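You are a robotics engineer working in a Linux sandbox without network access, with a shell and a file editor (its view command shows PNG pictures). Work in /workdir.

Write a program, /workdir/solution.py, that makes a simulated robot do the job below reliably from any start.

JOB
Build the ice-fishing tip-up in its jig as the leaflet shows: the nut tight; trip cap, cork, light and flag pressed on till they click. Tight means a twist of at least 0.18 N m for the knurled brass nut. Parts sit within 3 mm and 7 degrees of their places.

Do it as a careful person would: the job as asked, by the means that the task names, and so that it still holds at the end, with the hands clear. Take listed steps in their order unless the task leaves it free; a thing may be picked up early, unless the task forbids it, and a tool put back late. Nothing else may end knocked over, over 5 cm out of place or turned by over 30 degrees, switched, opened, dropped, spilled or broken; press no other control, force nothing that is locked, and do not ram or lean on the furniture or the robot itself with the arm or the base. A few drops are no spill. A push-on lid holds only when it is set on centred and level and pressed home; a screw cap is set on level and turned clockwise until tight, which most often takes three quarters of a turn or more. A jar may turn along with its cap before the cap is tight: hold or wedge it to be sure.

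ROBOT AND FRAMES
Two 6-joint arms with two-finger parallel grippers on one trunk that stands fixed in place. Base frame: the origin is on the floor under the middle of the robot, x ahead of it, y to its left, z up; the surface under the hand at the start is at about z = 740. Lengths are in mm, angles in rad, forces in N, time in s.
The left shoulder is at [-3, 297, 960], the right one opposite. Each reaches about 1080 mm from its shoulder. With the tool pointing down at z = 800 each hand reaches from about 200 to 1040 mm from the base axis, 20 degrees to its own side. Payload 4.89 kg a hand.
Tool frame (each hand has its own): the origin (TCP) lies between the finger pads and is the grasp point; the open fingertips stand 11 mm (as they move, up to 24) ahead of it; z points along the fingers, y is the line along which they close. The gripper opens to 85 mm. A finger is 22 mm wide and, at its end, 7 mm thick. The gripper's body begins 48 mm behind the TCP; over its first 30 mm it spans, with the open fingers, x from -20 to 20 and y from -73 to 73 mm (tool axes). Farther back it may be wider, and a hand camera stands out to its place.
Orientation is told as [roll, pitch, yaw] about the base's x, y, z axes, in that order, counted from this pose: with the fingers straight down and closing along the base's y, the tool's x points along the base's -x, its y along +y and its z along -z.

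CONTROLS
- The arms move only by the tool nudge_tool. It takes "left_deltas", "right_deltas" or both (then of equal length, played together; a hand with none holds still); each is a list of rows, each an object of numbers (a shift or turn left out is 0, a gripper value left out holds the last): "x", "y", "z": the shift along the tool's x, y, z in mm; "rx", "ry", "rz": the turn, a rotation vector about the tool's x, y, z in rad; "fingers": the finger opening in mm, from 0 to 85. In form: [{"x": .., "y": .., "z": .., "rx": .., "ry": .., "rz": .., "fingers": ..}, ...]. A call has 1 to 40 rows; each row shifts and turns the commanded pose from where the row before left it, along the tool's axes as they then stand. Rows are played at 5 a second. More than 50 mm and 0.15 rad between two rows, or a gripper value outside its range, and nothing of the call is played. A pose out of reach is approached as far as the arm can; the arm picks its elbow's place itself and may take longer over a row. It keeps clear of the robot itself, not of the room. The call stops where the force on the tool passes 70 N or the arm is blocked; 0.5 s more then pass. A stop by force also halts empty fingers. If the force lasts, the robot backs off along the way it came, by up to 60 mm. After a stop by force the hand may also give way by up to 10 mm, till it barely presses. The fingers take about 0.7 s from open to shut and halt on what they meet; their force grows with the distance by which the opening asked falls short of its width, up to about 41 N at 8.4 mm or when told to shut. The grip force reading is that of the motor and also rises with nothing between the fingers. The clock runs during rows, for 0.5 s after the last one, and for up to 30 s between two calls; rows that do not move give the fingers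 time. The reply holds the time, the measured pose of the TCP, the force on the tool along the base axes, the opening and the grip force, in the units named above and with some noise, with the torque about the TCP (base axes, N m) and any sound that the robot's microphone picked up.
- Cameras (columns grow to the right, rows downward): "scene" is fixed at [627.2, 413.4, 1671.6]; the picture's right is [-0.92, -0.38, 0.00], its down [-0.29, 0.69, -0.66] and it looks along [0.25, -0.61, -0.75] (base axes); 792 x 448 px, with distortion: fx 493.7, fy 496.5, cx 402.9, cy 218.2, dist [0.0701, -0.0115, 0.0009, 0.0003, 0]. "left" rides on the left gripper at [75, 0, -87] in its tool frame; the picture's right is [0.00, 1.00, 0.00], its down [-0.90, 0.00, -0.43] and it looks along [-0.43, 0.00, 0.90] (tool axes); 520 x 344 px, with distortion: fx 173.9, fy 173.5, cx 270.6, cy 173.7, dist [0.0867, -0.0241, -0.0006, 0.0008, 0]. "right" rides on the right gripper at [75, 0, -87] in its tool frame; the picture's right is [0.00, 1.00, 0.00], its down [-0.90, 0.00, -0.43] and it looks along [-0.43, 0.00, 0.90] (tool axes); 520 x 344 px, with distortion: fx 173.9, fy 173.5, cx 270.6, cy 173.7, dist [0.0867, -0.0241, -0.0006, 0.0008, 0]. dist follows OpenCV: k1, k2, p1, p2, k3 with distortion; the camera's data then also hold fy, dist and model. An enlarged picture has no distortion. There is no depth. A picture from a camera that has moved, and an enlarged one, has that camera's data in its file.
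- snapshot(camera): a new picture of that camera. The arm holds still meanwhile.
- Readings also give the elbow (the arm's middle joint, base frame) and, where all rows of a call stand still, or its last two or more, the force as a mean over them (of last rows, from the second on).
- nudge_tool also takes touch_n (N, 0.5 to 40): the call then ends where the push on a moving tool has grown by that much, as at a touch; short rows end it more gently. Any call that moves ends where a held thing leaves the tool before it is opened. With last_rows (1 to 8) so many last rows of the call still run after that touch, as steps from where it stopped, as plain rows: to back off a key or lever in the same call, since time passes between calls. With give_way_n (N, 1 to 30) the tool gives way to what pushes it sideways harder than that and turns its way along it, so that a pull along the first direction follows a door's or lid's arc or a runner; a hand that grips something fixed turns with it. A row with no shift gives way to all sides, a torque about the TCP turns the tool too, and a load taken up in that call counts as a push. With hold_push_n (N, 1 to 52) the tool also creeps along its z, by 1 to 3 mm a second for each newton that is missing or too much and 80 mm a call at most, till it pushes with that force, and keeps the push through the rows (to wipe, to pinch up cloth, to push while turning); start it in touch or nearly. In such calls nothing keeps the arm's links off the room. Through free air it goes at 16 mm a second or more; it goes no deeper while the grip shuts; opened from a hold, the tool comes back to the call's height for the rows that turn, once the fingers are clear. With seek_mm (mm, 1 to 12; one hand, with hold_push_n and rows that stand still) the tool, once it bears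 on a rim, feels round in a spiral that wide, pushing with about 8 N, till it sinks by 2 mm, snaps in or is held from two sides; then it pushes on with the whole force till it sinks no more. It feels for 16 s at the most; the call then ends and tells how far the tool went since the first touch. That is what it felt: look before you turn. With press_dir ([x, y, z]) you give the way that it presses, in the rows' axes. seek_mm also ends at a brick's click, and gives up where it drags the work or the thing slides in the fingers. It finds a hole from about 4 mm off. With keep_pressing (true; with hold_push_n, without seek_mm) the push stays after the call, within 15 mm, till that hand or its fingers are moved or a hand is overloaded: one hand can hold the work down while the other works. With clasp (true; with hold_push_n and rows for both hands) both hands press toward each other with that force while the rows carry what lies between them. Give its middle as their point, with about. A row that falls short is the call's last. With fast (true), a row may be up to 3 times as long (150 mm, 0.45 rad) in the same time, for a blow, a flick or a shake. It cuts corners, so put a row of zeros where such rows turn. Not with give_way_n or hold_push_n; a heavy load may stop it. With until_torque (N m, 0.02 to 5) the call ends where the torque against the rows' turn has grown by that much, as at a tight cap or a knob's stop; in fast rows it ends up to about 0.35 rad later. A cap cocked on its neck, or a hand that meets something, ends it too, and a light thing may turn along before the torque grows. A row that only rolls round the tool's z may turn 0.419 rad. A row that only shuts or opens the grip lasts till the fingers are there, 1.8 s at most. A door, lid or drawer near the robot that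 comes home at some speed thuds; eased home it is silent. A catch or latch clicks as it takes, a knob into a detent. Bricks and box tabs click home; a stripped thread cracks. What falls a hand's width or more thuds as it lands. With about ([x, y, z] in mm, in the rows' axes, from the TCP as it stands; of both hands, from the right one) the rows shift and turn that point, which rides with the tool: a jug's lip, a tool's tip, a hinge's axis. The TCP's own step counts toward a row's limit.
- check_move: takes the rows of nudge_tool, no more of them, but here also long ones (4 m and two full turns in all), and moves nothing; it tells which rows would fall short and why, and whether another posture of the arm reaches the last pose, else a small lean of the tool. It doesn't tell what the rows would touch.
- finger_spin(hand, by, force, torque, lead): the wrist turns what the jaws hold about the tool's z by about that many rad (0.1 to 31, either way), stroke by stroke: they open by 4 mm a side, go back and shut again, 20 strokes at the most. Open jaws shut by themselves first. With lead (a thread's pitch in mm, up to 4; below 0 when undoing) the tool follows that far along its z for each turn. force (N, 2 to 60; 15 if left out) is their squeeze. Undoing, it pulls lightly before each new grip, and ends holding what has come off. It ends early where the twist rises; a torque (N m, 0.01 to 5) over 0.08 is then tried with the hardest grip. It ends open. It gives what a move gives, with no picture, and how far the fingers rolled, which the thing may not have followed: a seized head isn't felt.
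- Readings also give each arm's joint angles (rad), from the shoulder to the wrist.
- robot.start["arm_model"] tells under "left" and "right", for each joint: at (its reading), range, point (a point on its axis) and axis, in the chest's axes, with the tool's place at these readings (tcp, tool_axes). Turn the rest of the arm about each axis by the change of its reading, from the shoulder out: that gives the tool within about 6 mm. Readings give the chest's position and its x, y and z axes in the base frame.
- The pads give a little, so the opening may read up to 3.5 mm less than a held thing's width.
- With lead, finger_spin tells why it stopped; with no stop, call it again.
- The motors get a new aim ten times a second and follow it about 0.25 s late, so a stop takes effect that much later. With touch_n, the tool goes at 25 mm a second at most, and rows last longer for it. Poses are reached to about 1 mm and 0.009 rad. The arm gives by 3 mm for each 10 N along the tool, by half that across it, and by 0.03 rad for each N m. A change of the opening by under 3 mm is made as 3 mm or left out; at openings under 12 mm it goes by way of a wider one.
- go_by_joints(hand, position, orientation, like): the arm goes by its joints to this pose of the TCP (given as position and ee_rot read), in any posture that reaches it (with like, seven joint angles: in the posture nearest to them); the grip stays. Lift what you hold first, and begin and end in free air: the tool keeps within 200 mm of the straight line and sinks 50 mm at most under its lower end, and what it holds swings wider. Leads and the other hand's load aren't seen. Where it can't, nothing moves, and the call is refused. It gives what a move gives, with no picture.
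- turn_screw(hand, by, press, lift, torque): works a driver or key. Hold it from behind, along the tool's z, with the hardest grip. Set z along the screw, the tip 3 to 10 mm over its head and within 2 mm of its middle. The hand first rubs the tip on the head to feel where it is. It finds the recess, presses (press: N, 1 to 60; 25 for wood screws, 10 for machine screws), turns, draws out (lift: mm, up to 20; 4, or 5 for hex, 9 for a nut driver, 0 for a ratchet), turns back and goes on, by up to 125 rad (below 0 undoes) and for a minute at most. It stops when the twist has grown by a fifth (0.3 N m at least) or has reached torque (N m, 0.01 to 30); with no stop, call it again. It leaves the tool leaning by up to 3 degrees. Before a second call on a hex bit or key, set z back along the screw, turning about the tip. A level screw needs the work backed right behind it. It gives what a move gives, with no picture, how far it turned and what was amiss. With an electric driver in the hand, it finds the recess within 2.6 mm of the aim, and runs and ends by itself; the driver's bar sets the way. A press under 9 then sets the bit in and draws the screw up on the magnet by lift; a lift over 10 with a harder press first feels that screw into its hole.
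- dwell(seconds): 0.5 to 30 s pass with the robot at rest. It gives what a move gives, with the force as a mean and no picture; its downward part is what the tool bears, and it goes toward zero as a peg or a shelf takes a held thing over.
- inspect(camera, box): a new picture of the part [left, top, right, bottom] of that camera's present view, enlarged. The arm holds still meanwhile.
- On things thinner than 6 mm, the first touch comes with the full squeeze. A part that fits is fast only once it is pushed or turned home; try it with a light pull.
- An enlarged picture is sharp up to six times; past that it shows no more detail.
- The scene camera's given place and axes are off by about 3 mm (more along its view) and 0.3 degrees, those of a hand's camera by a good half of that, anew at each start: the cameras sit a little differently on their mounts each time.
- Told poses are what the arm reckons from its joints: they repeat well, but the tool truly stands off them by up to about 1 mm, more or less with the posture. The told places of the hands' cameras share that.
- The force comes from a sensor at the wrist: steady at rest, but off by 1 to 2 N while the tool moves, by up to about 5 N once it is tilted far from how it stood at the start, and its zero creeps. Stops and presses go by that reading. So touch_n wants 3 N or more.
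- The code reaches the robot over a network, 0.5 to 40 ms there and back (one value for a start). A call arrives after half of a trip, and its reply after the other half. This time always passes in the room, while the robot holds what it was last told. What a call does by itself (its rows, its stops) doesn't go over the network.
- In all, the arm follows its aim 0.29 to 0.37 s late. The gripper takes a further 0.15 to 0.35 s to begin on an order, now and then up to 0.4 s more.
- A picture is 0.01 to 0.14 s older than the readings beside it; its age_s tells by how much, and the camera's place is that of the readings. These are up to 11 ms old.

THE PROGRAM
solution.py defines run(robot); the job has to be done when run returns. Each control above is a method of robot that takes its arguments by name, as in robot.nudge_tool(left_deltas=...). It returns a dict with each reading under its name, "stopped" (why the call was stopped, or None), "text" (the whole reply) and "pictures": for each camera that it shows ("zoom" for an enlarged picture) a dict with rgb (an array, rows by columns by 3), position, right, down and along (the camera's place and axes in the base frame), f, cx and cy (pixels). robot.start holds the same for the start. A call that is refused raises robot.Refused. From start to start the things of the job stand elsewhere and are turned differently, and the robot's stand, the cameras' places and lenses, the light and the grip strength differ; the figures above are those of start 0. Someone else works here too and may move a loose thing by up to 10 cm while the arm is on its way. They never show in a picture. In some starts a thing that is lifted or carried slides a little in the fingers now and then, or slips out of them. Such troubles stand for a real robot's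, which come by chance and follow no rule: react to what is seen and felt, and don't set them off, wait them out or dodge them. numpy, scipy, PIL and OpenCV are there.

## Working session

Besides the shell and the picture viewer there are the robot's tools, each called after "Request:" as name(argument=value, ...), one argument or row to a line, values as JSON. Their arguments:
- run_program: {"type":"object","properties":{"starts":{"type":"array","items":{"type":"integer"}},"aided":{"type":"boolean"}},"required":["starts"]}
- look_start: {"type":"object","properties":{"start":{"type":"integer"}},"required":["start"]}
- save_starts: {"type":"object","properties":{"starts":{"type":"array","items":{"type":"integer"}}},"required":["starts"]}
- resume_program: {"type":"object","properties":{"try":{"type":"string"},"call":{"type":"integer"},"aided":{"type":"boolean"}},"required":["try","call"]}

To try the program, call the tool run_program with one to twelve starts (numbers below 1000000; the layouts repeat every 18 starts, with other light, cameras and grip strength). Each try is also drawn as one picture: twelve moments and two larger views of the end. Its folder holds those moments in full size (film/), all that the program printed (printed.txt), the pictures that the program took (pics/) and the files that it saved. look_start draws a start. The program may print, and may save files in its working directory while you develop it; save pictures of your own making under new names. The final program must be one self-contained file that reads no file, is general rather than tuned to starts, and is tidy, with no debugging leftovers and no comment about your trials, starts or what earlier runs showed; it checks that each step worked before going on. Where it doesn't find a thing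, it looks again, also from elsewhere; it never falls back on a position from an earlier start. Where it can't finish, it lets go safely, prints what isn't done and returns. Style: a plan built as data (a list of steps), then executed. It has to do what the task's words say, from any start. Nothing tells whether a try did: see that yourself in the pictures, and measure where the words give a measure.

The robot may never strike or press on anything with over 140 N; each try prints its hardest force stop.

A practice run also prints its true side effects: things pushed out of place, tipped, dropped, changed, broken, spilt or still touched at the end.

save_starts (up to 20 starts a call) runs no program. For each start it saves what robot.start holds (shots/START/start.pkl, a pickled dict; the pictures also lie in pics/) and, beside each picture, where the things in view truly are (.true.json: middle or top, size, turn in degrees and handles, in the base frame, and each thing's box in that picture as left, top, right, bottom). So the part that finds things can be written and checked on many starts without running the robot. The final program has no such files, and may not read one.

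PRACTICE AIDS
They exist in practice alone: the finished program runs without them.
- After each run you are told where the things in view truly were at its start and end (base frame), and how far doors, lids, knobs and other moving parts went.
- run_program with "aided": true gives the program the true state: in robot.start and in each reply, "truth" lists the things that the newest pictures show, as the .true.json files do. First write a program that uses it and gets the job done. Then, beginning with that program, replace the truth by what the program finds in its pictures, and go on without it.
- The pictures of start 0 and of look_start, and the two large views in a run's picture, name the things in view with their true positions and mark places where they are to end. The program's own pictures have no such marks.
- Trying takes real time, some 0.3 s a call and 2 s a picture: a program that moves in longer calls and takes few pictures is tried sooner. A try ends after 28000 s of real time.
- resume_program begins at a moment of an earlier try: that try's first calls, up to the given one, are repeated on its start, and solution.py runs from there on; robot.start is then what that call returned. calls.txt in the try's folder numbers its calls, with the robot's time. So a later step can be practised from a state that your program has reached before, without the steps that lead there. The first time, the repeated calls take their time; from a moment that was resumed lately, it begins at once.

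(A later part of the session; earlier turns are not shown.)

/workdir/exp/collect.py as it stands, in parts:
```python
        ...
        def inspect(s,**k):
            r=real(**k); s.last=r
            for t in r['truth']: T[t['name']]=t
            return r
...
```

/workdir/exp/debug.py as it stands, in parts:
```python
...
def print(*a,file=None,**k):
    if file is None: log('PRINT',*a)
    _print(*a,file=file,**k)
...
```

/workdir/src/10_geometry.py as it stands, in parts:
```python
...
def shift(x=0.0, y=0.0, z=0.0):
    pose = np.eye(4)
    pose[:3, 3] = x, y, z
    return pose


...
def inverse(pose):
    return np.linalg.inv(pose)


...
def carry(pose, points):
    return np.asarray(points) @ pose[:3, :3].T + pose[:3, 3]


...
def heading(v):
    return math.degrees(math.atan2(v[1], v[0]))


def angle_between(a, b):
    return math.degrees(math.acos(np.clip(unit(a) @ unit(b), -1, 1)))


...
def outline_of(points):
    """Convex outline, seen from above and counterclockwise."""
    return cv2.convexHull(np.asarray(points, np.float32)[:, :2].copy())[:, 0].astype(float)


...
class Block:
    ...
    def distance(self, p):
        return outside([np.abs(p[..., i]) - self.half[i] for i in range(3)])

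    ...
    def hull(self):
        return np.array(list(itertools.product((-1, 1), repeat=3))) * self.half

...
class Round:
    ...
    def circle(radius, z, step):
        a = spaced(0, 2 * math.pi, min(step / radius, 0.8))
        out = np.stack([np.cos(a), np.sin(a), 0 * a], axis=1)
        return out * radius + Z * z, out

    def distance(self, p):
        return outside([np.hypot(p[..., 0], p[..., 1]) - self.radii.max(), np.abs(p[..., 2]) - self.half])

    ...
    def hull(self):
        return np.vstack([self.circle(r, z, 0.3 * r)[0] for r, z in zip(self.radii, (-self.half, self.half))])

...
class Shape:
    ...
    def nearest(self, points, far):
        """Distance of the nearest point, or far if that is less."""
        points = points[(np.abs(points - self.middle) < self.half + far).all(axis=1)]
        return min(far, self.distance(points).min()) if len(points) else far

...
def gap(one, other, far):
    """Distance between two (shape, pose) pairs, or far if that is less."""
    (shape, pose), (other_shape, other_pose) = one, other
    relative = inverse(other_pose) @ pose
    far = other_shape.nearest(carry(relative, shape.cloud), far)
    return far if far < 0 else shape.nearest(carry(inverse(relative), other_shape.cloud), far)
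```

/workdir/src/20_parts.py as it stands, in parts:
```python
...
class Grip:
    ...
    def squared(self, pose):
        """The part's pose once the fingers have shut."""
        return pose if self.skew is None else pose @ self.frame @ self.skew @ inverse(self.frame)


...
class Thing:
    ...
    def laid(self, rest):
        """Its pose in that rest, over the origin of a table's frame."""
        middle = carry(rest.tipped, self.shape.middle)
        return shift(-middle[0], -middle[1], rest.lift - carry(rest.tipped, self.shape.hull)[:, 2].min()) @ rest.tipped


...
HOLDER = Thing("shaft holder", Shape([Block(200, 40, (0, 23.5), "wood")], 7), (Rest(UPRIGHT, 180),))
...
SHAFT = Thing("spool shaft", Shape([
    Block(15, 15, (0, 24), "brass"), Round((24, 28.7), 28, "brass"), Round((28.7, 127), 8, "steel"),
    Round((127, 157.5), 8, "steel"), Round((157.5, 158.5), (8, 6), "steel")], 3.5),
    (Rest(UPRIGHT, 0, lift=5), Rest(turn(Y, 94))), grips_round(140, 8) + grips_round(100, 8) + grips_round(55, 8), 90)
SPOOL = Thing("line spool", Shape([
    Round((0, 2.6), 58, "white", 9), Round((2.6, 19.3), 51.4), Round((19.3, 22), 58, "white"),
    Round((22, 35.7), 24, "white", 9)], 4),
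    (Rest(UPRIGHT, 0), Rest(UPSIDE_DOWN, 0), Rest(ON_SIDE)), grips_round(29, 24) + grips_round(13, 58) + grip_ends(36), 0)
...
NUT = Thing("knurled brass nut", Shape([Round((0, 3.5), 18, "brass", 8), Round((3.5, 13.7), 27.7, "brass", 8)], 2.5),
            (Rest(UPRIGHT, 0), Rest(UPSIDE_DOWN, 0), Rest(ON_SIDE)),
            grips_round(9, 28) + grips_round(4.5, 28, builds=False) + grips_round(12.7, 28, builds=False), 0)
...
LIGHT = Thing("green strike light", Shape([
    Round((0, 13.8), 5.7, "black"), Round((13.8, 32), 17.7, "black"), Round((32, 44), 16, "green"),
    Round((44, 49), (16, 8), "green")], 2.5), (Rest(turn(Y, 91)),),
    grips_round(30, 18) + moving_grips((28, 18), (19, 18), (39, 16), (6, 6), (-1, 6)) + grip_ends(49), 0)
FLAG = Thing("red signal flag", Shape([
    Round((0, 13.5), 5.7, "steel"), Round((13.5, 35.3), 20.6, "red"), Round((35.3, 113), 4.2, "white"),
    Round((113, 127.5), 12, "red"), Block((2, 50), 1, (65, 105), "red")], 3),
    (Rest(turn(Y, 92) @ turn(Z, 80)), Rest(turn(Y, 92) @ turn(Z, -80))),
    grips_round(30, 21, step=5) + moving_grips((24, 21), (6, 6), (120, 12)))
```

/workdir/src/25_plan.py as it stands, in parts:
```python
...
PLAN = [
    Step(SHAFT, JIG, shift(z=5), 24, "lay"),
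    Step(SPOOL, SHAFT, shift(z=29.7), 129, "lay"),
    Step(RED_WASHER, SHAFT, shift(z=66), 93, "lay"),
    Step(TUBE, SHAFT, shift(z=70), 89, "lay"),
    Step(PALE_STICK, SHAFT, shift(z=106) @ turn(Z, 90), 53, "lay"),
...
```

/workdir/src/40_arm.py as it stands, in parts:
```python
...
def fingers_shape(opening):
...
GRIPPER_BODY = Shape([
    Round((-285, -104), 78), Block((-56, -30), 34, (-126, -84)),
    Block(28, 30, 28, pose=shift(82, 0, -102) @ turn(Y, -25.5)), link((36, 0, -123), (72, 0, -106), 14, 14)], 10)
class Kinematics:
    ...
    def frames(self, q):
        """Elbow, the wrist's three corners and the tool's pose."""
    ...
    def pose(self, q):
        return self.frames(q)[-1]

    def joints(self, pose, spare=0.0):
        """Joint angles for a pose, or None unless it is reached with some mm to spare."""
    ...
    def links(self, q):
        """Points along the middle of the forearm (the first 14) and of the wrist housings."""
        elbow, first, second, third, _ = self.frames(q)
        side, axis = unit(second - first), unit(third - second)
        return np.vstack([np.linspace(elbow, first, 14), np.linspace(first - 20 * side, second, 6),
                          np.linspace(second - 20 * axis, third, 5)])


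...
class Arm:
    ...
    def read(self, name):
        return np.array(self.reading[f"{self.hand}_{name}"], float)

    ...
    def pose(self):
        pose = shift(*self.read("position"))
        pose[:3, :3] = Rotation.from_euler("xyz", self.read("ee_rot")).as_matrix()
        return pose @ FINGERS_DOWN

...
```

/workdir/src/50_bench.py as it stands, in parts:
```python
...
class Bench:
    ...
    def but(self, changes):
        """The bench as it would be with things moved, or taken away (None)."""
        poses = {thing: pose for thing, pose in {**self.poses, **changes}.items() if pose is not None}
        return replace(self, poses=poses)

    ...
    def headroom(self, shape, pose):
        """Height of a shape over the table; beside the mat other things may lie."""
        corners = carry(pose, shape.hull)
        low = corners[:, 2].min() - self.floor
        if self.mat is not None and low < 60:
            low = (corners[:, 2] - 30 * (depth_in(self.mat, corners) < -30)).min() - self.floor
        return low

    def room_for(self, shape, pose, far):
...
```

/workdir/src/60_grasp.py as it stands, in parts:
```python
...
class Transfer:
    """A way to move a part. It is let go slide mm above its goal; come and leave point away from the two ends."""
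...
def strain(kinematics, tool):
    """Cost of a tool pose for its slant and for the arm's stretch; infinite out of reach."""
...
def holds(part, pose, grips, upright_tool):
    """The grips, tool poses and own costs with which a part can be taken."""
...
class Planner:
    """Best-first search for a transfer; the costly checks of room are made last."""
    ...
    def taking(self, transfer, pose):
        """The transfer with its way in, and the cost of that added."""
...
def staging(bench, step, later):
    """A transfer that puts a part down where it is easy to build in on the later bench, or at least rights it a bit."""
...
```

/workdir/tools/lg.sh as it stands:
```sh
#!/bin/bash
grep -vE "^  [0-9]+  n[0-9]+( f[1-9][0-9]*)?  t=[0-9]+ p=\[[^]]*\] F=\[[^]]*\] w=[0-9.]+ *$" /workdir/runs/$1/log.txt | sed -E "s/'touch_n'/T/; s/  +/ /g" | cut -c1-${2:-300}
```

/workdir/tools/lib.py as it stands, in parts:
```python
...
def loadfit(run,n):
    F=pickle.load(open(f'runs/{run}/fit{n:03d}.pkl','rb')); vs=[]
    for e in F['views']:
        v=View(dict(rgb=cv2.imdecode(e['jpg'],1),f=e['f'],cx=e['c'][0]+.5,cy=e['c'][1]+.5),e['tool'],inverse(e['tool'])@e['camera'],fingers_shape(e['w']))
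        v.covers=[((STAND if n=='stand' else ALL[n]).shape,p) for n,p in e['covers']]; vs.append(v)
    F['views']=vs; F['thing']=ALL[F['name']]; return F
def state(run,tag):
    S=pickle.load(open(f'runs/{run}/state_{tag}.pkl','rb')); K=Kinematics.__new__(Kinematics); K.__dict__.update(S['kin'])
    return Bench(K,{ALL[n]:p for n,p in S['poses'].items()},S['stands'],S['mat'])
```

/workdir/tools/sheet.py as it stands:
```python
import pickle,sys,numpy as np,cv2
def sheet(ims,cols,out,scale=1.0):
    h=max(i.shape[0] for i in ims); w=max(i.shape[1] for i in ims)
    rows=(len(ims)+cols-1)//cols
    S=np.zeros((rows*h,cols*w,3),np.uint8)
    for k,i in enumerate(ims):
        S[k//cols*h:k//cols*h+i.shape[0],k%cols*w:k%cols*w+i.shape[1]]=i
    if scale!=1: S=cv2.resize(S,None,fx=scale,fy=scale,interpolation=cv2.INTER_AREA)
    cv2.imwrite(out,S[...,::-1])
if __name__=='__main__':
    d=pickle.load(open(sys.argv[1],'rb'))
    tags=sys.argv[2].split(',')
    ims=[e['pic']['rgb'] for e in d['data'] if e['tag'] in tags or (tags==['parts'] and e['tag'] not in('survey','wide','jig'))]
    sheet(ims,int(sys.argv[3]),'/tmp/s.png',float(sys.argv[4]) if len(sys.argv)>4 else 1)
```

```bash
cd /workdir && cat >> tools/lib.py <<'E'
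COL=dict(black=(0,0,0),brass=(200,160,0),green=(0,220,0),orange=(255,120,30),pale=(230,210,150),paper=(235,235,235),red=(230,0,0),steel=(150,160,180),umber=(90,60,30),white=(255,255,255),wood=(160,80,30))
def topmap(B,sc=.62,title=''):
    im=np.full((int(1150*sc),int(900*sc),3),90,np.uint8)
    px=lambda p:np.int32(np.column_stack([(p[:,0]-380)*sc,(330-p[:,1])*sc]))
    cv2.fillConvexPoly(im,px(B.mat),(110,150,125))
    for S,P in sorted(B.covers,key=lambda c:-c[0].radius):
        for s in S.solids:
            o=px(outline_of(carry(P@s.pose,s.hull()))); cv2.fillConvexPoly(im,o,COL.get(s.colour,(60,100,60))); cv2.polylines(im,[o],True,(60,60,60))
    for r in (800,920,1000): cv2.circle(im,tuple(px(B.kinematics.base[None])[0].tolist()),int(r*sc),(0,0,255))
    cv2.putText(im,title,(8,30),0,1,(255,255,0),2); return im
E
cat > /tmp/t.py <<'E'
exec(open('tools/lib.py').read())
ims=[topmap(state('015_start14','build10'),title='14'),topmap(state('015_start6','build7'),title='6')]
cv2.imwrite('/tmp/v.png',np.hstack(ims)[:,:,::-1])
E
python /tmp/t.py
```

```text
(no output)
```

View /tmp/v.png

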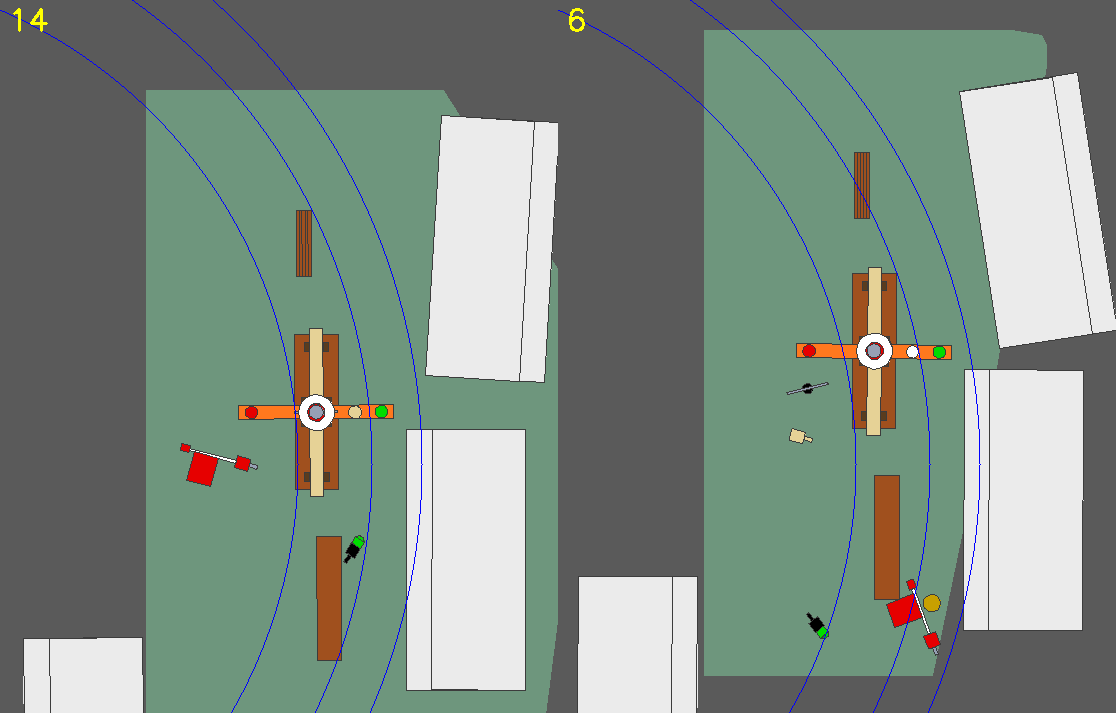

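```bash
cd /workdir && cat > /tmp/t.py <<'E'
exec(open('tools/lib.py').read())
B=state('015_start14','build10'); part=LIGHT; pose=B.poses[part]
print(pose, B.poses[HOLDER], np.linalg.norm((pose[:3,3]-B.kinematics.base)[:2]))
P=Planner(B,part,shift(700,-400,740)@part.laid(part.rests[0]))
res=[]; n=0
t=time.time()
for grip,tool,cost in holds(part,pose,part.grips,False):
    s=strain(B.kinematics,tool)
    if s<math.inf:
        n+=1
        tr=P.taking(Transfer(cost+s,grip,inverse(tool)@grip.squared(pose)),pose)
        room=P.bench.room(tool,grip.width+9,7)
        res.append((tr.cost,-room,cost,s,grip.width,grip.frame[2,3],grip.skew is not None,angle_between(tool[:3,2],-Z),heading(tool[:3,2]),tool[2,3]))
print(n,time.time()-t)
res.sort()
for r in res[:25]: print(np.round(r,1))
t=time.time(); print(staging(B,PLAN[10],B),time.time()-t)
E
python /tmp/t.py
```

```text
[[  -0.01   -0.84    0.54  936.81]
 [  -0.01    0.54    0.84 -577.12]
 [  -1.      0.     -0.01  750.38]
 [   0.      0.      0.      1.  ]] [[  -0.     -1.     -0.    911.22]
 [   1.     -0.     -0.   -634.95]
 [   0.     -0.      1.    740.08]
 [   0.      0.      0.      1.  ]] 890.7981247002689
1941 2.067960023880005
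[  inf  -7.    1.8   0.6  16.   39.    1.    0.3 -57.9 764.9]
[  inf  -7.    1.8   0.7  16.   39.    1.    0.3 -57.9 764.9]
[  inf  -7.    1.9   0.6  16.   39.    1.    0.3 -57.9 766. ]
[  inf  -7.    1.9   0.7  16.   39.    1.    0.3 -57.9 766. ]
[  inf  -7.    2.3   0.1  16.   39.    1.    7.5  13.1 766.2]
[  inf  -7.    2.3   0.1  16.   39.    1.   15.   15.1 767. ]
[  inf  -7.    2.3   0.3  16.   39.    1.    7.5  13.1 766.2]
[  inf  -7.    2.3   0.3  16.   39.    1.   15.   15.1 767. ]
[  inf  -7.    2.3   0.6  16.   39.    1.    0.5 -72.9 764.9]
[  inf  -7.    2.3   0.8  16.   39.    1.    0.5 -72.9 764.9]
[  inf  -7.    2.3   0.2  16.   39.    1.   22.5  15.8 767.3]
[  inf  -7.    2.3   0.3  16.   39.    1.   22.5  15.8 767.3]
[  inf  -7.    2.4   0.6  16.   39.    1.    0.3 -57.9 768. ]
[  inf  -7.    2.4   0.7  16.   39.    1.    0.3 -57.9 768. ]
[  inf  -7.    2.5   0.1  16.   39.    1.    7.5  13.1 767.3]
[  inf  -7.    2.5   0.3  16.   39.    1.    7.5  13.1 767.3]
[  inf  -7.    2.5   0.6  16.   39.    1.    0.5 -72.9 766. ]
[  inf  -7.    2.5   0.8  16.   39.    1.    0.5 -72.9 766. ]
[  inf  -7.    2.5   0.1  16.   39.    1.   15.   15.1 768.1]
[  inf  -7.    2.5   0.3  16.   39.    1.   15.   15.1 768.1]
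[  inf  -7.    2.6   0.2  16.   39.    1.   22.5  15.8 768.4]
[  inf  -7.    2.6   0.3  16.   39.    1.   22.5  15.8 768.4]
[  inf  -7.    2.9   0.6  16.   39.    1.    0.5 -72.9 768. ]
[  inf  -7.    2.9   0.8  16.   39.    1.    0.5 -72.9 768. ]
[  inf  -7.    3.1   0.1  16.   39.    1.    7.5  13.1 769.3]
None 90.38309574127197
```

```bash
cd /workdir && cat > tools/why.py <<'E'
exec(open('tools/lib.py').read())
import collections
def why(B,part,top=12):
    pose=B.poses[part]; P=Planner(B,part,shift(700,-400,740)@part.laid(part.rests[0]))
    res=[]; c=collections.Counter()
    for grip,tool,cost in holds(part,pose,part.grips,False):
        s=strain(B.kinematics,tool)
        if s==math.inf: c['reach']+=1; continue
        tr=P.taking(Transfer(cost+s,grip,inverse(tool)@grip.squared(pose)),pose)
        w=grip.width+(9 if grip.skew is None else 18); f=fingers_shape(round(w))
        rs=dict(head=P.bench.headroom(f,tool)-.8,fing=P.bench.room_for(f,tool,7),body=min(P.bench.headroom(GRIPPER_BODY,tool),P.bench.room_for(GRIPPER_BODY,tool,12))-5,arm=P.bench.room(tool,w,7),own=2*gap((f,tool),(part.shape,pose),3.5))
        r=next((k for k,v in rs.items() if v<(0 if k=='head' else .8)),'ok' if tr.cost<99 else 'way/squared'); c[r]+=1
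        if grip.skew is None or tr.cost<99: res.append((tr.cost,-rs['fing'],cost,s,grip.width,grip.frame[2,3],grip.skew is not None,angle_between(tool[:3,2],-Z),heading(tool[:3,2]),tool[2,3],r))
    print(part.name,c); res.sort()
    for r in res[:top]: print(np.round(r[:-1],1),r[-1])
if __name__=='__main__' and len(sys.argv)>3:
    B=state(sys.argv[1],sys.argv[2])
    for n in sys.argv[3:]: why(B,eval(n))
E
python tools/why.py 015_start14 build10 LIGHT; python tools/why.py 015_start6 build7 FLAG NUT
```

```text
green strike light Counter({'fing': 1831, 'reach': 1353, 'own': 75, 'way/squared': 35})
[  inf   0.4   1.6   0.7  16.   39.    0.    0.  147.1 769.5] fing
[  inf   0.4   1.6   0.7  16.   39.    0.    0.  147.1 769.5] fing
[  inf   0.4   0.9   0.7  16.   39.    0.    0.  147.1 768. ] fing
[  inf   0.4   0.9   0.7  16.   39.    0.    0.  147.1 768. ] fing
[  inf   0.4   0.4   0.7  16.   39.    0.    0.  147.1 766. ] fing
[  inf   0.4   0.4   0.7  16.   39.    0.    0.  147.1 766. ] fing
[  inf   0.4   0.3   0.7  16.   39.    0.    0.  147.1 764.7] fing
[  inf   0.4   0.3   0.7  16.   39.    0.    0.  147.1 764.7] fing
[  inf   0.4   0.4   0.4  16.   39.    0.    7.5  57.1 767.3] fing
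[  inf   0.5   1.    0.4  16.   39.    0.    7.5  57.1 769.3] fing
[  inf   0.5   0.3   0.4  16.   39.    0.    7.5  57.1 766. ] fing
[  inf   0.6   2.    0.4  16.   39.    0.    7.5  57.1 770.8] fing
red signal flag Counter({'reach': 3374, 'arm': 568, 'fing': 231, 'body': 211, 'way/squared': 2})
[  inf  -7.    0.2   0.7  21.   30.    0.   37.5 -70.2 766.5] arm
[  inf  -7.    0.2   0.7  21.   30.    0.   30.  -70.3 767. ] arm
[  inf  -7.    0.2   0.7  21.   30.    0.   37.5 -70.2 766.5] arm
[  inf  -7.    0.2   0.8  21.   30.    0.   30.  -70.3 767. ] arm
[  inf  -7.    0.2   0.8  21.   30.    0.   37.5 -70.2 766.5] arm
[  inf  -7.    0.2   0.8  21.   30.    0.   22.5 -70.4 767.1] arm
[  inf  -7.    0.2   0.9  21.   30.    0.   37.5 -70.2 766.5] arm
[  inf  -7.    0.2   0.9  21.   30.    0.   45.  -70.2 765.6] body
[  inf  -7.    0.2   0.9  21.   30.    0.   45.  -70.2 765.6] body
[  inf  -7.    0.2   1.   21.   30.    0.   22.5 -70.4 767.1] arm
[  inf  -7.    0.2   1.   21.   30.    0.   45.  -70.2 765.6] arm
[  inf  -7.    0.2   1.1  21.   30.    0.   45.  -70.2 765.6] arm
knurled brass nut Counter({'reach': 2410, 'fing': 628, 'arm': 192, 'body': 10})
[  inf  -7.    0.    0.2  28.   12.7   0.   22.5  15.  766.7] arm
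[  inf  -7.    0.    0.3  28.   12.7   0.   30.   15.  766.7] arm
[  inf  -7.    0.    0.3  28.   12.7   0.   22.5  15.  766.7] arm
[  inf  -7.    0.    0.5  28.   12.7   0.   30.   15.  766.7] arm
[  inf  -7.    0.1   0.2  28.   12.7   0.   22.5  15.  768.6] arm
[  inf  -7.    0.1   0.3  28.   12.7   0.   30.   15.  768.5] arm
[  inf  -7.    0.1   0.3  28.   12.7   0.   22.5  15.  768.6] arm
[  inf  -7.    0.1   0.5  28.   12.7   0.   30.   15.  768.5] arm
[  inf  -7.    0.6   0.2  28.   12.7   0.   22.5  15.  772.1] arm
[  inf  -7.    0.6   0.3  28.   12.7   0.   22.5  15.  772.1] arm
[  inf  -7.    0.6   0.3  28.   12.7   0.   30.   15.  772. ] arm
[  inf  -7.    0.6   0.5  28.   12.7   0.   30.   15.  772. ] arm
```

```bash
cd /workdir && cat > /tmp/t.py <<'E'
exec(open('tools/lib.py').read())
B=state('015_start6','build7')
for part in (NUT,FLAG):
  pose=B.poses[part]; Bp=B.but({part:None}); seen=set()
  for grip,tool,cost in holds(part,pose,part.grips,False):
    if grip.skew is not None or cost>0.6: continue
    if strain(B.kinematics,tool)==math.inf: continue
    f=fingers_shape(round(grip.width+9))
    if Bp.room_for(f,tool,7)<1 or min(Bp.headroom(GRIPPER_BODY,tool),Bp.room_for(GRIPPER_BODY,tool,12))<6: continue
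    q=B.kinematics.joints(tool); L=B.kinematics.links(q)
    d=[(round(s.nearest(carry(inverse(p),L),200)),i) for i,(s,p) in enumerate(Bp.obstacles)]
    key=(round(angle_between(tool[:3,2],-Z)/5),round(heading(tool[:3,2])/10),round(q[5],0))
    if key in seen: continue
    seen.add(key)
    print(part.name,key,np.round(q,2),min(d),'floor',round(L[:,2].min()-740),'self',round(GRIPPER_BODY.nearest(carry(inverse(tool),L[:14]),200)), 'room',round(Bp.room(tool,grip.width+9,7),1))
print([ (i,np.round(p[:3,3]),round(s.radius)) for i,(s,p) in enumerate(Bp.obstacles)])
E
python /tmp/t.py
```

```text
knurled brass nut (11, 2, np.float64(3.0)) [-0.53  1.23  1.07  3.03  0.97  2.59] (0, 16) floor 90 self 115 room -57.9
knurled brass nut (9, 2, np.float64(-1.0)) [-0.51  1.19  1.04  2.85  1.05 -0.61] (2, 16) floor 127 self 117 room -55.8
knurled brass nut (9, 2, np.float64(3.0)) [-0.51  1.19  1.04  2.85  1.05  2.54] (2, 16) floor 127 self 117 room -55.8
knurled brass nut (8, 2, np.float64(-1.0)) [-0.49  1.17  0.98  2.66  1.14 -0.64] (1, 16) floor 160 self 119 room -56.6
knurled brass nut (8, 2, np.float64(3.0)) [-0.49  1.17  0.98  2.66  1.14  2.5 ] (1, 16) floor 160 self 119 room -56.6
knurled brass nut (6, 2, np.float64(-1.0)) [-0.47  1.18  0.88  2.47  1.23 -0.66] (20, 16) floor 189 self 122 room -38.2
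knurled brass nut (6, 2, np.float64(2.0)) [-0.47  1.18  0.88  2.47  1.23  2.48] (20, 16) floor 189 self 122 room -38.2
knurled brass nut (5, 2, np.float64(-1.0)) [-0.45  1.21  0.75  2.27  1.32 -0.67] (34, 16) floor 214 self 125 room -24.4
knurled brass nut (5, 2, np.float64(2.0)) [-0.45  1.21  0.75  2.27  1.32  2.47] (34, 16) floor 214 self 125 room -24.4
knurled brass nut (3, 2, np.float64(-1.0)) [-0.42  1.28  0.56  2.04  1.41 -0.67] (35, 16) floor 236 self 127 room -22.7
knurled brass nut (3, 2, np.float64(2.0)) [-0.42  1.28  0.56  2.04  1.41  2.47] (35, 16) floor 236 self 127 room -22.7
knurled brass nut (11, 3, np.float64(2.0)) [-0.57  1.25  0.95  2.74  0.79  2.27] (0, 16) floor 110 self 111 room -58.4
knurled brass nut (9, 3, np.float64(-1.0)) [-0.55  1.22  0.93  2.59  0.9  -0.92] (1, 16) floor 145 self 113 room -57.0
knurled brass nut (9, 3, np.float64(2.0)) [-0.55  1.22  0.93  2.59  0.9   2.23] (1, 16) floor 145 self 113 room -57.0
knurled brass nut (8, 3, np.float64(-1.0)) [-0.52  1.21  0.87  2.44  1.02 -0.94] (3, 16) floor 175 self 116 room -55.3
knurled brass nut (8, 3, np.float64(2.0)) [-0.52  1.21  0.87  2.44  1.02  2.2 ] (3, 16) floor 175 self 116 room -55.3
knurled brass nut (6, 3, np.float64(-1.0)) [-0.49  1.22  0.78  2.29  1.13 -0.95] (22, 16) floor 202 self 119 room -36.2
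knurled brass nut (6, 3, np.float64(2.0)) [-0.49  1.22  0.78  2.29  1.13  2.19] (22, 16) floor 202 self 119 room -36.2
knurled brass nut (5, 3, np.float64(-1.0)) [-0.47  1.25  0.65  2.12  1.25 -0.95] (30, 16) floor 224 self 123 room -27.7
knurled brass nut (5, 3, np.float64(2.0)) [-0.47  1.25  0.65  2.12  1.25  2.19] (30, 16) floor 224 self 123 room -27.7
knurled brass nut (3, 3, np.float64(-1.0)) [-0.44  1.32  0.46  1.93  1.36 -0.94] (28, 16) floor 242 self 126 room -30.5
knurled brass nut (3, 3, np.float64(2.0)) [-0.44  1.32  0.46  1.93  1.36  2.2 ] (28, 16) floor 242 self 126 room -30.5
knurled brass nut (11, 0, np.float64(-0.0)) [-0.48  1.2   1.15  3.2   1.2  -0.31] (2, 16) floor 86 self 116 room -55.6
knurled brass nut (11, 0, np.float64(3.0)) [-0.48  1.2   1.15  3.2   1.2   2.84] (2, 16) floor 86 self 116 room -55.6
knurled brass nut (9, 0, np.float64(-0.0)) [-0.47  1.16  1.11  3.    1.25 -0.34] (1, 16) floor 122 self 121 room -57.2
knurled brass nut (9, 0, np.float64(3.0)) [-0.47  1.16  1.11  3.    1.25  2.8 ] (1, 16) floor 122 self 121 room -57.2
knurled brass nut (8, 0, np.float64(-0.0)) [-0.45  1.16  1.03  2.79  1.3  -0.37] (2, 16) floor 152 self 124 room -56.1
knurled brass nut (8, 0, np.float64(3.0)) [-0.45  1.16  1.03  2.79  1.3   2.78] (2, 16) floor 152 self 124 room -56.1
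knurled brass nut (6, 0, np.float64(-0.0)) [-0.44  1.16  0.94  2.58  1.36 -0.38] (22, 16) floor 182 self 126 room -36.2
knurled brass nut (6, 0, np.float64(3.0)) [-0.44  1.16  0.94  2.58  1.36  2.76] (22, 16) floor 182 self 126 room -36.2
knurled brass nut (12, 2, np.float64(3.0)) [-0.55  1.27  1.07  3.21  0.89  2.65] (7, 16) floor 57 self 111 room -51.3
knurled brass nut (11, 2, np.float64(-1.0)) [-0.54  1.21  1.08  3.03  0.97 -0.56] (1, 16) floor 96 self 115 room -56.6
knurled brass nut (8, 2, np.float64(2.0)) [-0.5   1.16  1.    2.67  1.14  2.5 ] (6, 16) floor 162 self 119 room -52.2
knurled brass nut (11, 3, np.float64(-1.0)) [-0.58  1.24  0.96  2.74  0.79 -0.87] (2, 16) floor 115 self 111 room -56.2
knurled brass nut (11, 5, np.float64(2.0)) [-0.59  1.3   0.76  2.31  0.68  1.88] (8, 16) floor 144 self 110 room -50.0
knurled brass nut (9, 5, np.float64(2.0)) [-0.57  1.28  0.73  2.22  0.81  1.88] (7, 16) floor 173 self 112 room -50.9
red signal flag (11, -7, np.float64(-2.0)) [-0.26  1.4   0.64  2.68  2.28 -2.43] (47, 16) floor 101 self 104 room -10.8
red signal flag (9, -7, np.float64(-2.0)) [-0.28  1.36  0.65  2.53  2.18 -2.37] (34, 16) floor 137 self 110 room -23.9
red signal flag (8, -7, np.float64(1.0)) [-0.31  1.34  0.61  2.38  2.08  0.8 ] (24, 16) floor 169 self 115 room -34.4
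red signal flag (8, -7, np.float64(-2.0)) [-0.31  1.34  0.61  2.38  2.08 -2.34] (24, 16) floor 169 self 115 room -34.4
red signal flag (6, -7, np.float64(1.0)) [-0.33  1.34  0.52  2.21  1.97  0.82] (17, 16) floor 197 self 120 room -41.1
red signal flag (6, -7, np.float64(-2.0)) [-0.33  1.34  0.52  2.21  1.97 -2.32] (17, 16) floor 197 self 120 room -41.1
red signal flag (5, -7, np.float64(1.0)) [-0.36  1.38  0.38  2.02  1.87  0.83] (10, 16) floor 221 self 123 room -48.0
red signal flag (5, -7, np.float64(-2.0)) [-0.36  1.38  0.38  2.02  1.87 -2.31] (10, 16) floor 221 self 123 room -48.0
[(0, array([ 890., -236.,  740.]), 143), (1, array([ 910., -537.,  740.]), 103), (2, array([ 782., -660.,  751.]), 25), (3, array([870.,  31., 740.]), 55), (4, array([ 783., -297.,  742.]), 35), (5, array([ 983., -643.,  741.]), 16), (6, array([ 790., -380.,  748.]), 21), (7, array([ 890., -236.,  746.]), 80), (8, array([ 891., -236.,  775.]), 34), (9, array([ 891., -236.,  812.]), 14), (10, array([ 890., -237.,  815.]), 20), (11, array([ 890., -237.,  852.]), 136), (12, array([ 890., -237.,  852.]), 126), (13, array([ 890., -236.,  871.]), 11), (14, array([1131., -477.,  741.]), 267), (15, array([1155.,  -10.,  741.]), 267), (16, array([ 509., -810.,  741.]), 267), (17, array([1131., -477.,  741.]), 169), (18, array([1155.,  -10.,  741.]), 169), (19, array([ 509., -810.,  741.]), 169)]
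```

```bash
cd /workdir && for s in 3 7 10 2; do bash tools/lg.sh 015_start$s 200 | grep -B5 -A4 -E "wasn't grasped|has moved|turned in" | grep -vE "^> (locate|search)"; echo ======; done | cut -c1-190
```

```text
> take spool shaft cost 0.1 w8 tilt 0/0 slide 0.0 goal [ 890.4 -235.8 745.8] [307s]
FIT 2 hover shaft moved [ 0. -0. -0.] [-0.1 -0. -0. ] edge 0.80/0.62 at [ 911. -460.8 745.6] err [ 0.4 -0.5 0.8] 
 75 n11 {T: 7.0} t=174 p=[910.4, -460.1, 892.8] F=[-0.2, -0.1, -0.3] w=23.9 
 77 n1 f0 t=176 p=[910.4, -460.2, 892.8] F=[-0.3, -0.3, -0.1] w=8.0 
FIT 3 learn shaft moved [-0.1 -0.2 0. ] [ 0.1 -0.4 0. ] edge 0.80/0.56 at [ 911.8 -460.9 745.6] err [ 0.5 -0.5 0.8] misread [-1. -0. 3.] False
PRINT Setback: the spool shaft wasn't grasped.
FIT 4 confirm shaft moved [ 0. -0. 0.1] [0. 0.1 0. ] edge 0.71/0.64 at [ 910.8 -460.8 745.6] err [ 0.4 -0.6 0.9] 
> take spool shaft cost 0.1 w8 tilt 0/0 slide 0.0 goal [ 890.4 -235.8 745.8] [319s]
FIT 5 hover shaft moved [-0. 0.1 -0. ] [0.1 0. 0. ] edge 0.82/0.61 at [ 910.8 -460.6 745.6] err [ 0.4 -0.5 0.9] 
--
STEP 1 line spool call 107
FIT 9 confirm spool moved [-0.5 0.5 0. ] [ 0.1 0.1 -0. ] edge 0.76/0.71 at [ 706.3 -603.8 740.5] err [0.1 0.2 0.3] 
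> take line spool cost 1.7 w58 tilt 30/30 slide 4.0 goal [ 890.6 -235.8 775.1] [360s]
FIT 10 hover spool moved [ 0. 0. -0.] [ 0. 0.1 -0. ] edge 0.00/0.00 at [ 706.3 -603.8 740.5] err [-18.8 70.2 0.3] 
PRINT Setback: the line spool has moved.
FIT 11 confirm spool moved [-0.4 -2.9 0.4] [-0. -0. -0.] edge 0.01/0.00 at [ 705.9 -606.7 740.9] err [-19.3 67.4 0.7] 
FIT 12 confirm spool moved [ 0.3 0. -1.3] [ 0.1 -0.1 0.1] edge 0.71/0.66 at [ 725.2 -673.7 740.2] err [-0.1 0.4 0.1] 
--
> take black trip cap cost 3.6 w16 tilt 38/38 slide 0.0 goal [ 890.2 -235.5 894.9] [844s]
FIT 49 hover cap moved [-0. 0. 0.] [-0.1 -0. -0.1] edge 0.87/0.50 at [ 795.5 -246.4 740.1] err [ 0.5 -0.4 -0.1] 
 315 n11 {T: 7.0} t=778 p=[787.3, -244.8, 768.1] F=[-1.8, 0.2, -1.7] w=32.3 
 316 n1 f0 t=780 p=[787.2, -244.9, 768.0] F=[-1.8, 0.2, -1.4] w=16.0 
FIT 50 learn cap moved [-0. 0. -0.] [0. 0. 0.] edge 0.06/0.04 at [ 795.6 -246.4 740.1] err [-0.5 -0.4 -0.1] misread [1.7 0. 1. ] False
PRINT Setback: the black trip cap wasn't grasped.
FIT 51 confirm cap moved [ 0.2 0.2 -0.4] [-0.1 -0. 0. ] edge 0.91/0.86 at [ 795.7 -246.2 739.7] err [-0.3 -0.2 -0.4] 
> take black trip cap cost 3.7 w16 tilt 38/37 slide 0.0 goal [ 890.2 -235.5 894.9] [858s]
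FIT 52 hover cap moved [-0. -0.1 -0.1] [-0.2 0. -0. ] edge 0.94/0.54 at [ 795.7 -246.4 739.6] err [-0.3 -0.3 -0.6] 
 329 n12 {T: 7.0} t=807 p=[788.9, -248.5, 766.4] F=[-0.8, 0.2, -1.6] w=31.5 
 332 n1 f0 t=810 p=[788.0, -249.0, 766.1] F=[-0.4, -0.2, -1.4] w=16.0 
FIT 53 learn cap moved [-0. -0. -0.] [-0. -0. -0.] edge 0.17/0.14 at [ 795.7 -246.3 739.6] err [-0.3 -0.3 -0.6] misread [-0.5 -0. -0.2] False
PRINT Setback: the black trip cap wasn't grasped.
FIT 54 confirm cap moved [-0. -0. 0.1] [-0.1 -0.1 0.1] edge 0.92/0.84 at [ 795.7 -246.4 739.7] err [-0.3 -0.3 -0.5] 
> take black trip cap cost 5.2 w16 tilt 38/38 slide 0.0 goal [ 890.2 -235.5 894.9] [883s]
FIT 55 hover cap moved [ 0. -0. 0.] [-0.1 -0.1 0. ] edge 0.95/0.55 at [ 795.7 -246.4 739.7] err [-0.3 -0.3 -0.5] 
======
 123 n1 t=292 p=[878.5, -130.4, 766.8] F=[0.0, -0.1, 0.3] w=73.9 the right forearm leant on something, up to 13 N
 124 n1 t=292 p=[878.7, -129.7, 766.9] F=[0.0, -0.5, 0.5] w=73.9 the right forearm leant on something, up to 20 N
 125 n1 t=293 p=[879.0, -130.1, 767.0] F=[-0.3, -0.4, 0.6] w=73.9 the right forearm leant on something, up to 22 N
 126 n1 t=294 p=[879.3, -130.1, 768.2] F=[0.1, -0.5, 0.5] w=73.9 the right forearm leant on something, up to 32 N hardest press of base, trunk or arm so far: 32 N
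 127 n5 t=296 p=[876.8, -131.0, 815.5] F=[0.2, -0.2, 0.4] w=73.9 the right forearm leant on something, up to 34 N hardest press of base, trunk or arm so far: 34 N
PRINT Setback: the line spool wasn't grasped.
 128 n1 f85 t=297 p=[876.9, -131.0, 815.6] F=[0.0, -0.4, 0.3] w=84.7 hardest press of base, trunk or arm so far: 34 N
 129 n26 t=304 p=[843.4, -119.7, 851.2] F=[-1.1, -0.9, 0.1] w=84.7 hardest press of base, trunk or arm so far: 34 N
 131 n40 t=313 p=[834.1, -139.5, 942.4] F=[-0.3, -0.2, 0.2] w=84.7 hardest press of base, trunk or arm so far: 34 N
======
FIT 49 confirm cork moved [ 0.4 -0.8 -0.1] [-0. -0. 0.8] edge 0.85/0.61 at [ 822.1 -471.3 747.9] err [-0.2 0.1 0.2] 
> take hook cork cost 4.0 w20 tilt 38/48 slide 0.0 goal [ 952. -234.3 857.1] [864s]
FIT 50 hover cork moved [0. 0. 0.] [0. 0. 0.1] edge 0.88/0.65 at [ 822.1 -471.2 747.9] err [-0.2 0.1 0.2] 
 313 n11 {T: 7.0} t=790 p=[785.3, -461.4, 767.2] F=[0.8, 0.8, -1.2] w=35.7 
 316 n1 f0 t=793 p=[785.1, -461.6, 768.4] F=[0.8, 0.7, -0.9] w=0.0 
PRINT Setback: the hook cork wasn't grasped.
FIT 51 hole stick moved [ 0. -0.5 0.1] [ 0.1 -0. 0.1] edge 0.80/0.73 at [ 890.1 -235.1 851.2] err [ 0.1 -0.1 0.1] 
FIT 52 confirm cork moved [ 0. -0.4 -0. ] [0. 0. 0.] edge 0.00/0.00 at [ 822.1 -471.6 747.9] err [82.8 23.7 0.2] 
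======
======
```

```bash
cd /workdir && grep -c "leant\|brushed\|struck\|hardest press" runs/01[345]_start*/log.txt; grep -h -o -E "the (right|left) [a-z ]+ (leant|hit|touched|brushed)[a-z ]*" runs/*/log.txt | sort | uniq -c; grep -n -E "^  (10[5-9]|11[0-9]|12[0-3]) |FIT (8|9|10|11|12) |> take line" runs/015_start7/log.txt | cut -c1-220
```

```text
runs/013_start0/log.txt:0
runs/014_start0/log.txt:0
runs/014_start1/log.txt:0
runs/014_start12/log.txt:0
runs/014_start7/log.txt:0
runs/015_start0/log.txt:0
runs/015_start10/log.txt:0
runs/015_start14/log.txt:0
runs/015_start2/log.txt:0
runs/015_start3/log.txt:0
runs/015_start4/log.txt:0
runs/015_start6/log.txt:0
runs/015_start7/log.txt:276
      6 the right forearm leant on something
93:  105  n1  t=235 p=[793.2, -174.3, 924.6] F=[-0.4, -0.4, -1.5] w=7.2 
94:  106  n12 {'touch_n': 5.0} t=238 p=[792.9, -174.1, 913.8] F=[-0.9, -0.4, -1.1] w=7.2 
96:  107  n7 {'touch_n': 8.0} t=240 p=[793.1, -174.0, 898.3] F=[-0.6, -0.4, 6.6] w=7.2 
98:  108  n1 f18  t=242 p=[793.3, -174.0, 898.4] F=[-0.2, 0.0, 0.0] w=17.7 
99:  109  n5 {'touch_n': 10.0} t=245 p=[791.9, -173.8, 953.9] F=[-0.7, -0.4, -0.4] w=17.7 
100:  110  n1 f85  t=246 p=[791.9, -173.7, 953.9] F=[-0.8, -0.1, -0.1] w=84.7 
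101:  111  n4  t=248 p=[819.0, -166.2, 943.5] F=[-0.2, -0.2, 0.2] w=84.7 
102:  113  n14  t=252 p=[764.1, -150.3, 939.9] F=[-0.1, -1.1, 0.2] w=84.7 
106:  115  n25  t=258 p=[855.1, -116.9, 854.0] F=[-0.4, -0.6, 0.6] w=84.7 
107:  117  n38  t=267 p=[902.4, -123.2, 855.4] F=[-0.6, -0.6, 0.0] w=84.7 
108:FIT 8 confirm spool moved [ 0.  -0.3  0.6] [ 0.1 -0.   0. ] edge 0.83/0.81 at [ 879.1 -132.2  741.2] err [-0.1 -1.3  1.1] 
109:> take line spool cost 1.8 w58 tilt 30/30 slide 4.0 goal [ 795.8 -174.3  775.7] [451s]
110:  119  n1 f74  t=284 p=[902.4, -123.5, 855.4] F=[-0.7, 0.2, -0.1] w=73.9 
111:  120  n14  t=287 p=[878.1, -130.4, 825.2] F=[-0.2, -0.6, 0.7] w=73.9 
112:FIT 9 hover spool moved [ 0.2 -0.2 -0.4] [-0.   0.1  0. ] edge 0.82/0.57 at [ 879.3 -132.4  740.9] err [ 0.1 -1.5  0.7] 
113:  122  n11 {'touch_n': 7.0} t=291 p=[878.9, -130.0, 766.5] F=[-0.3, 0.0, 0.7] w=73.9 the right forearm leant on something, up to 8 N
114:  123  n1  t=292 p=[878.5, -130.4, 766.8] F=[0.0, -0.1, 0.3] w=73.9 the right forearm leant on something, up to 13 N
125:FIT 10 confirm spool moved [ 0.   0.3 -0.2] [-0.   0.1  0. ] edge 0.84/0.80 at [ 879.3 -132.1  740.7] err [ 0.1 -1.1  0.6] 
126:> take line spool cost 2.3 w58 tilt 38/38 slide 0.0 goal [ 795.8 -174.4  775.7] [505s]
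131:FIT 11 hover spool moved [ 0.  -0.1  0.2] [0.  0.1 0. ] edge 0.93/0.90 at [ 879.3 -132.2  740.9] err [ 0.1 -1.2  0.8] 
136:FIT 12 learn spool moved [-0.1 -0.   0.2] [-0.  -0.1  0. ] edge 0.93/0.87 at [ 879.7 -132.1  740.8] err [ 0.5 -1.1  0.7] misread [-0.2 -0.   0.3] True
```

```bash
cd /workdir && cat > /tmp/t.py <<'E'
exec(open('tools/lib.py').read())
B=state('015_start7','build1')
im=topmap(B,title='7')
cv2.imwrite('/tmp/v.png',im[:,:,::-1])
print(B.kinematics.__dict__)
E
python /tmp/t.py; ls runs/015_start7/film; grep -n "^12[0-9]" runs/015_start7/calls.txt | cut -c1-250 | head -5
```

```text
{'base': array([  60. , -420.1,  960.1]), 'limits': array([[-2.97,  2.97],
       [-1.66,  1.95],
       [ 0.03,  2.86],
       [-1.15,  4.76],
       [-2.97,  2.97],
       [-3.05,  3.05]]), 'upper': np.float64(424.95697119786314), 'fore': np.float64(392.0322678518496), 'aside': np.float64(133.98271), 'wrist': np.float64(99.98854000000006), 'tool': np.float64(242.02053999999995), 'reach': np.float64(1078.8511299640327)}
00_0s.png
01_25s.png
02_73s.png
03_128s.png
04_198s.png
05_247s.png
06_347s.png
07_438s.png
08_552s.png
09_684s.png
10_1001s.png
11_1195s.png
120:120 287.2 s nudge_tool
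121:121 287.2 s inspect
122:122 290.6 s nudge_tool
123:123 291.5 s nudge_tool
124:124 292.4 s nudge_tool
```

View /tmp/v.png

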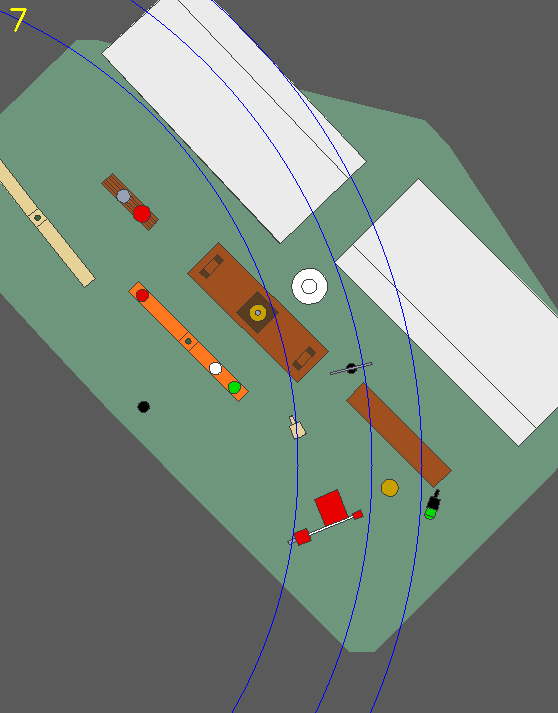

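```bash
cd /workdir && cat > /tmp/t.py <<'E'
exec(open('tools/lib.py').read())
B=state('015_start7','build1'); F=loadfit('015_start7',9)
T=F['views'][-1].tool.copy(); print(T)
Bp=B.but({SPOOL:None}); names=[t.name for t in Bp.poses]+['stand']*len(B.stands)+['ribs']*len(B.stands)
for z in (825,800,785,775,766.5):
    T[:3,3]=(878.9,-130,z)
    q=B.kinematics.joints(T); L=B.kinematics.links(q)
    d=sorted((round(float(s.distance(carry(inverse(p),L)).min()),1),int(s.distance(carry(inverse(p),L)).argmin()),names[i]) for i,(s,p) in enumerate(Bp.obstacles))
    b=sorted((round(gap((GRIPPER_BODY,T),o,200),1),names[i]) for i,o in enumerate(Bp.obstacles))
    print(z,np.round(q,2),d[:3],b[:3],'self',GRIPPER_BODY.nearest(carry(inverse(T),L[:14]),200))
print(np.round(B.kinematics.frames(q)[:4]) if 0 else [np.round(a) for a in B.kinematics.frames(q)[:4]])
print(B.poses[SHAFT][:3,3],B.stands)
E
python /tmp/t.py; cat runs/015_start7/printed.txt; ls runs/015_start7 | grep -v -E "^fit|^state"
```

```text
[[   0.43   -0.87    0.25  878.1 ]
 [  -0.75   -0.5    -0.43 -130.4 ]
 [   0.5    -0.     -0.87  825.2 ]
 [   0.      0.      0.      1.  ]]
825 [ 0.32  1.09  0.83  2.04  2.08 -1.8 ] [(121.9, 13, 'spool shaft'), (129.5, 24, 'stand'), (138.1, 24, 'stand')] [(np.float64(40.5), 'stand'), (np.float64(61.4), 'ribs'), (np.float64(66.7), 'spool shaft')] self 114.95276496218403
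800 [ 0.32  1.12  0.84  2.07  2.08 -1.8 ] [(97.7, 13, 'spool shaft'), (117.3, 24, 'stand'), (128.6, 24, 'ribs')] [(np.float64(28.3), 'stand'), (np.float64(55.4), 'ribs'), (np.float64(64.1), 'spool shaft')] self 114.95276496218418
785 [ 0.32  1.13  0.85  2.1   2.08 -1.8 ] [(83.4, 13, 'spool shaft'), (110.0, 24, 'stand'), (116.3, 24, 'ribs')] [(np.float64(21.1), 'stand'), (np.float64(56.6), 'ribs'), (np.float64(64.1), 'spool shaft')] self 114.95276496218418
775 [ 0.32  1.15  0.85  2.11  2.08 -1.8 ] [(74.0, 13, 'spool shaft'), (105.2, 24, 'stand'), (108.2, 24, 'ribs')] [(np.float64(16.2), 'stand'), (np.float64(53.4), 'ribs'), (np.float64(64.0), 'spool shaft')] self 114.95276496218418
766.5 [ 0.32  1.16  0.85  2.12  2.08 -1.8 ] [(66.1, 13, 'spool shaft'), (101.1, 24, 'stand'), (101.4, 24, 'ribs')] [(np.float64(12.1), 'stand'), (np.float64(49.2), 'ribs'), (np.float64(64.0), 'spool shaft')] self 114.9527649621842
[array([ 429., -297., 1130.]), array([ 767., -185.,  965.]), array([724., -57., 965.]), array([818., -26., 977.])]
[ 795.89 -174.36  745.99] (array([[  0.69,   0.73,  -0.  , 757.54],
       [ -0.73,   0.69,  -0.  , 156.61],
       [ -0.  ,   0.  ,   1.  , 741.  ],
       [  0.  ,   0.  ,   0.  ,   1.  ]]), array([[  -0.71,   -0.71,    0.  , 1135.49],
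       [   0.71,   -0.71,   -0.  , -173.42],
       [   0.  ,   -0.  ,    1.  ,  740.85],
       [   0.  ,    0.  ,    0.  ,    1.  ]]))
Setback: the line spool wasn't grasped.
The tip-up is built.
calls.txt
film
film.png
log.txt
pics
printed.txt
solution.py
```

```bash
cd /workdir && cp solution.py exp/solution_015.py && cat > solution.py <<'E'
import numpy as np, pickle
def run(robot):
    s=robot.start
    print(s['text'][:1500])
    r=robot.snapshot(camera='scene'); p=r['pictures']['scene']
    P=np.array([790,-170,930.])-p['position']; c=np.array([P@p['right'],P@p['down'],P@p['along']])
    u=c[0]/c[2]*p['f']+p['cx']; v=c[1]/c[2]*p['f']+p['cy']
    z=robot.inspect(camera='scene',box=[int(u-120),int(v-68),int(u+120),int(v+68)])
    pickle.dump(dict(z=z['pictures']['zoom'],s=p,r={k:v for k,v in z.items() if k!='pictures'}),open('d.pkl','wb'))
E
```

```text
(no output)
```

Request:
resume_program(
  try="015_start7",
  call=123,
)

```text
start 7: the program ran to its end; ended at 292 s after 2 calls; force stops 0; side effects: tipup shaft is still touched; picture: runs/016_start7/film.png
truly, at the start (base frame, mm): spool shaft middle [969.0, -318.0, 824.0], turned -45.0 degrees; line spool middle [879.0, -131.0, 758.0], turned -12.0 degrees; red drag washer middle [608.0, -14.0, 756.0], turned -45.0 degrees; black guide tube middle [611.0, -325.0, 758.0], turned -37.0 degrees; pale cross stick middle [440.0, -21.0, 750.0], turned -51.0 degrees; orange flag stick middle [679.0, -160.0, 750.0], turned -81.0 degrees; steel top washer middle [579.0, 14.0, 756.0], turned -43.0 degrees; knurled brass nut middle [1009.0, -456.0, 747.0], turned 48.0 degrees; red signal flag middle [896.0, -503.0, 746.0], turned 112.0 degrees; green strike light middle [1078.0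, -483.0, 749.0], turned -107.0 degrees; hook cork middle [856.0, -357.0, 749.0], turned -166.0 degrees; tip-up leaflet middle [756.0, 157.0, 873.0], turned -47.0 degrees
truly, at the end (base frame, mm): spool shaft middle [795.0, -174.0, 824.0], turned -45.0 degrees; line spool middle [879.0, -131.0, 758.0], turned -12.0 degrees; red drag washer middle [608.0, -14.0, 756.0], turned -45.0 degrees; black guide tube middle [611.0, -325.0, 758.0], turned -37.0 degrees; pale cross stick middle [440.0, -21.0, 750.0], turned -51.0 degrees; orange flag stick middle [684.0, -220.0, 750.0], turned 135.0 degrees; steel top washer middle [579.0, 14.0, 756.0], turned -43.0 degrees; knurled brass nut middle [1009.0, -456.0, 747.0], turned 48.0 degrees; black trip cap middle [946.0, -263.0, 749.0], turned 13.0 degrees; red signal flag middle [896.0, -503.0, 746.0], turned 112.0 degrees; green strike light middle [1078.0, -483.0, 749.0], turned -107.0 degrees; hook cork middle [856.0, -357.0, 749.0], turned -166.0 degrees; carburetor leaflet middle [1136.0, -173.0, 873.0], turned 135.0 degrees; tip-up leaflet middle [756.0, 157.0, 873.0], turned -47.0 degrees; carburetor body middle [1285.0, 33.0, 779.0], turned 135.0 degrees
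clock: 291.5
left_position: [330.0, 520.2, 1149.6]
left_ee_rot: [0.0, -0.002, 0.0]
left_force: [-0.3, 0.3, -0.6]
left_wrist_torque: [-0.05, -0.03, 0.0]
left_width: 85.3
left_grip_force: 0.2
left_joint angles: [-0.84, -0.572, 0.0, 1.951, 1.381, 1.571, -0.84]
left_elbow: [-87.9, 244.1, 1317.1]
right_position: [878.6, -130.6, 766.8]
right_ee_rot: [-0.011, 0.522, 2.084]
right_force: [0.0, -0.1, 0.3]
right_wrist_torque: [0.05, -0.01, 0.06]
right_width: 73.9
right_grip_force: 0.1
right_joint angles: [0.321, 1.155, 0.0, 0.855, 2.133, 2.079, -1.798]
right_elbow: [426.8, -291.0, 1131.0]
right joints allow a turn about the tool's z of: [4.712, -1.222]
the right forearm leant on something, up to 13 N
chest position: [-0.3, 0.0, 960.1]
chest axes: [[1.0, 0.0, 0.0004], [0.0, 1.0, -0.0001], [-0.0004, 0.0001, 1.0]]
```

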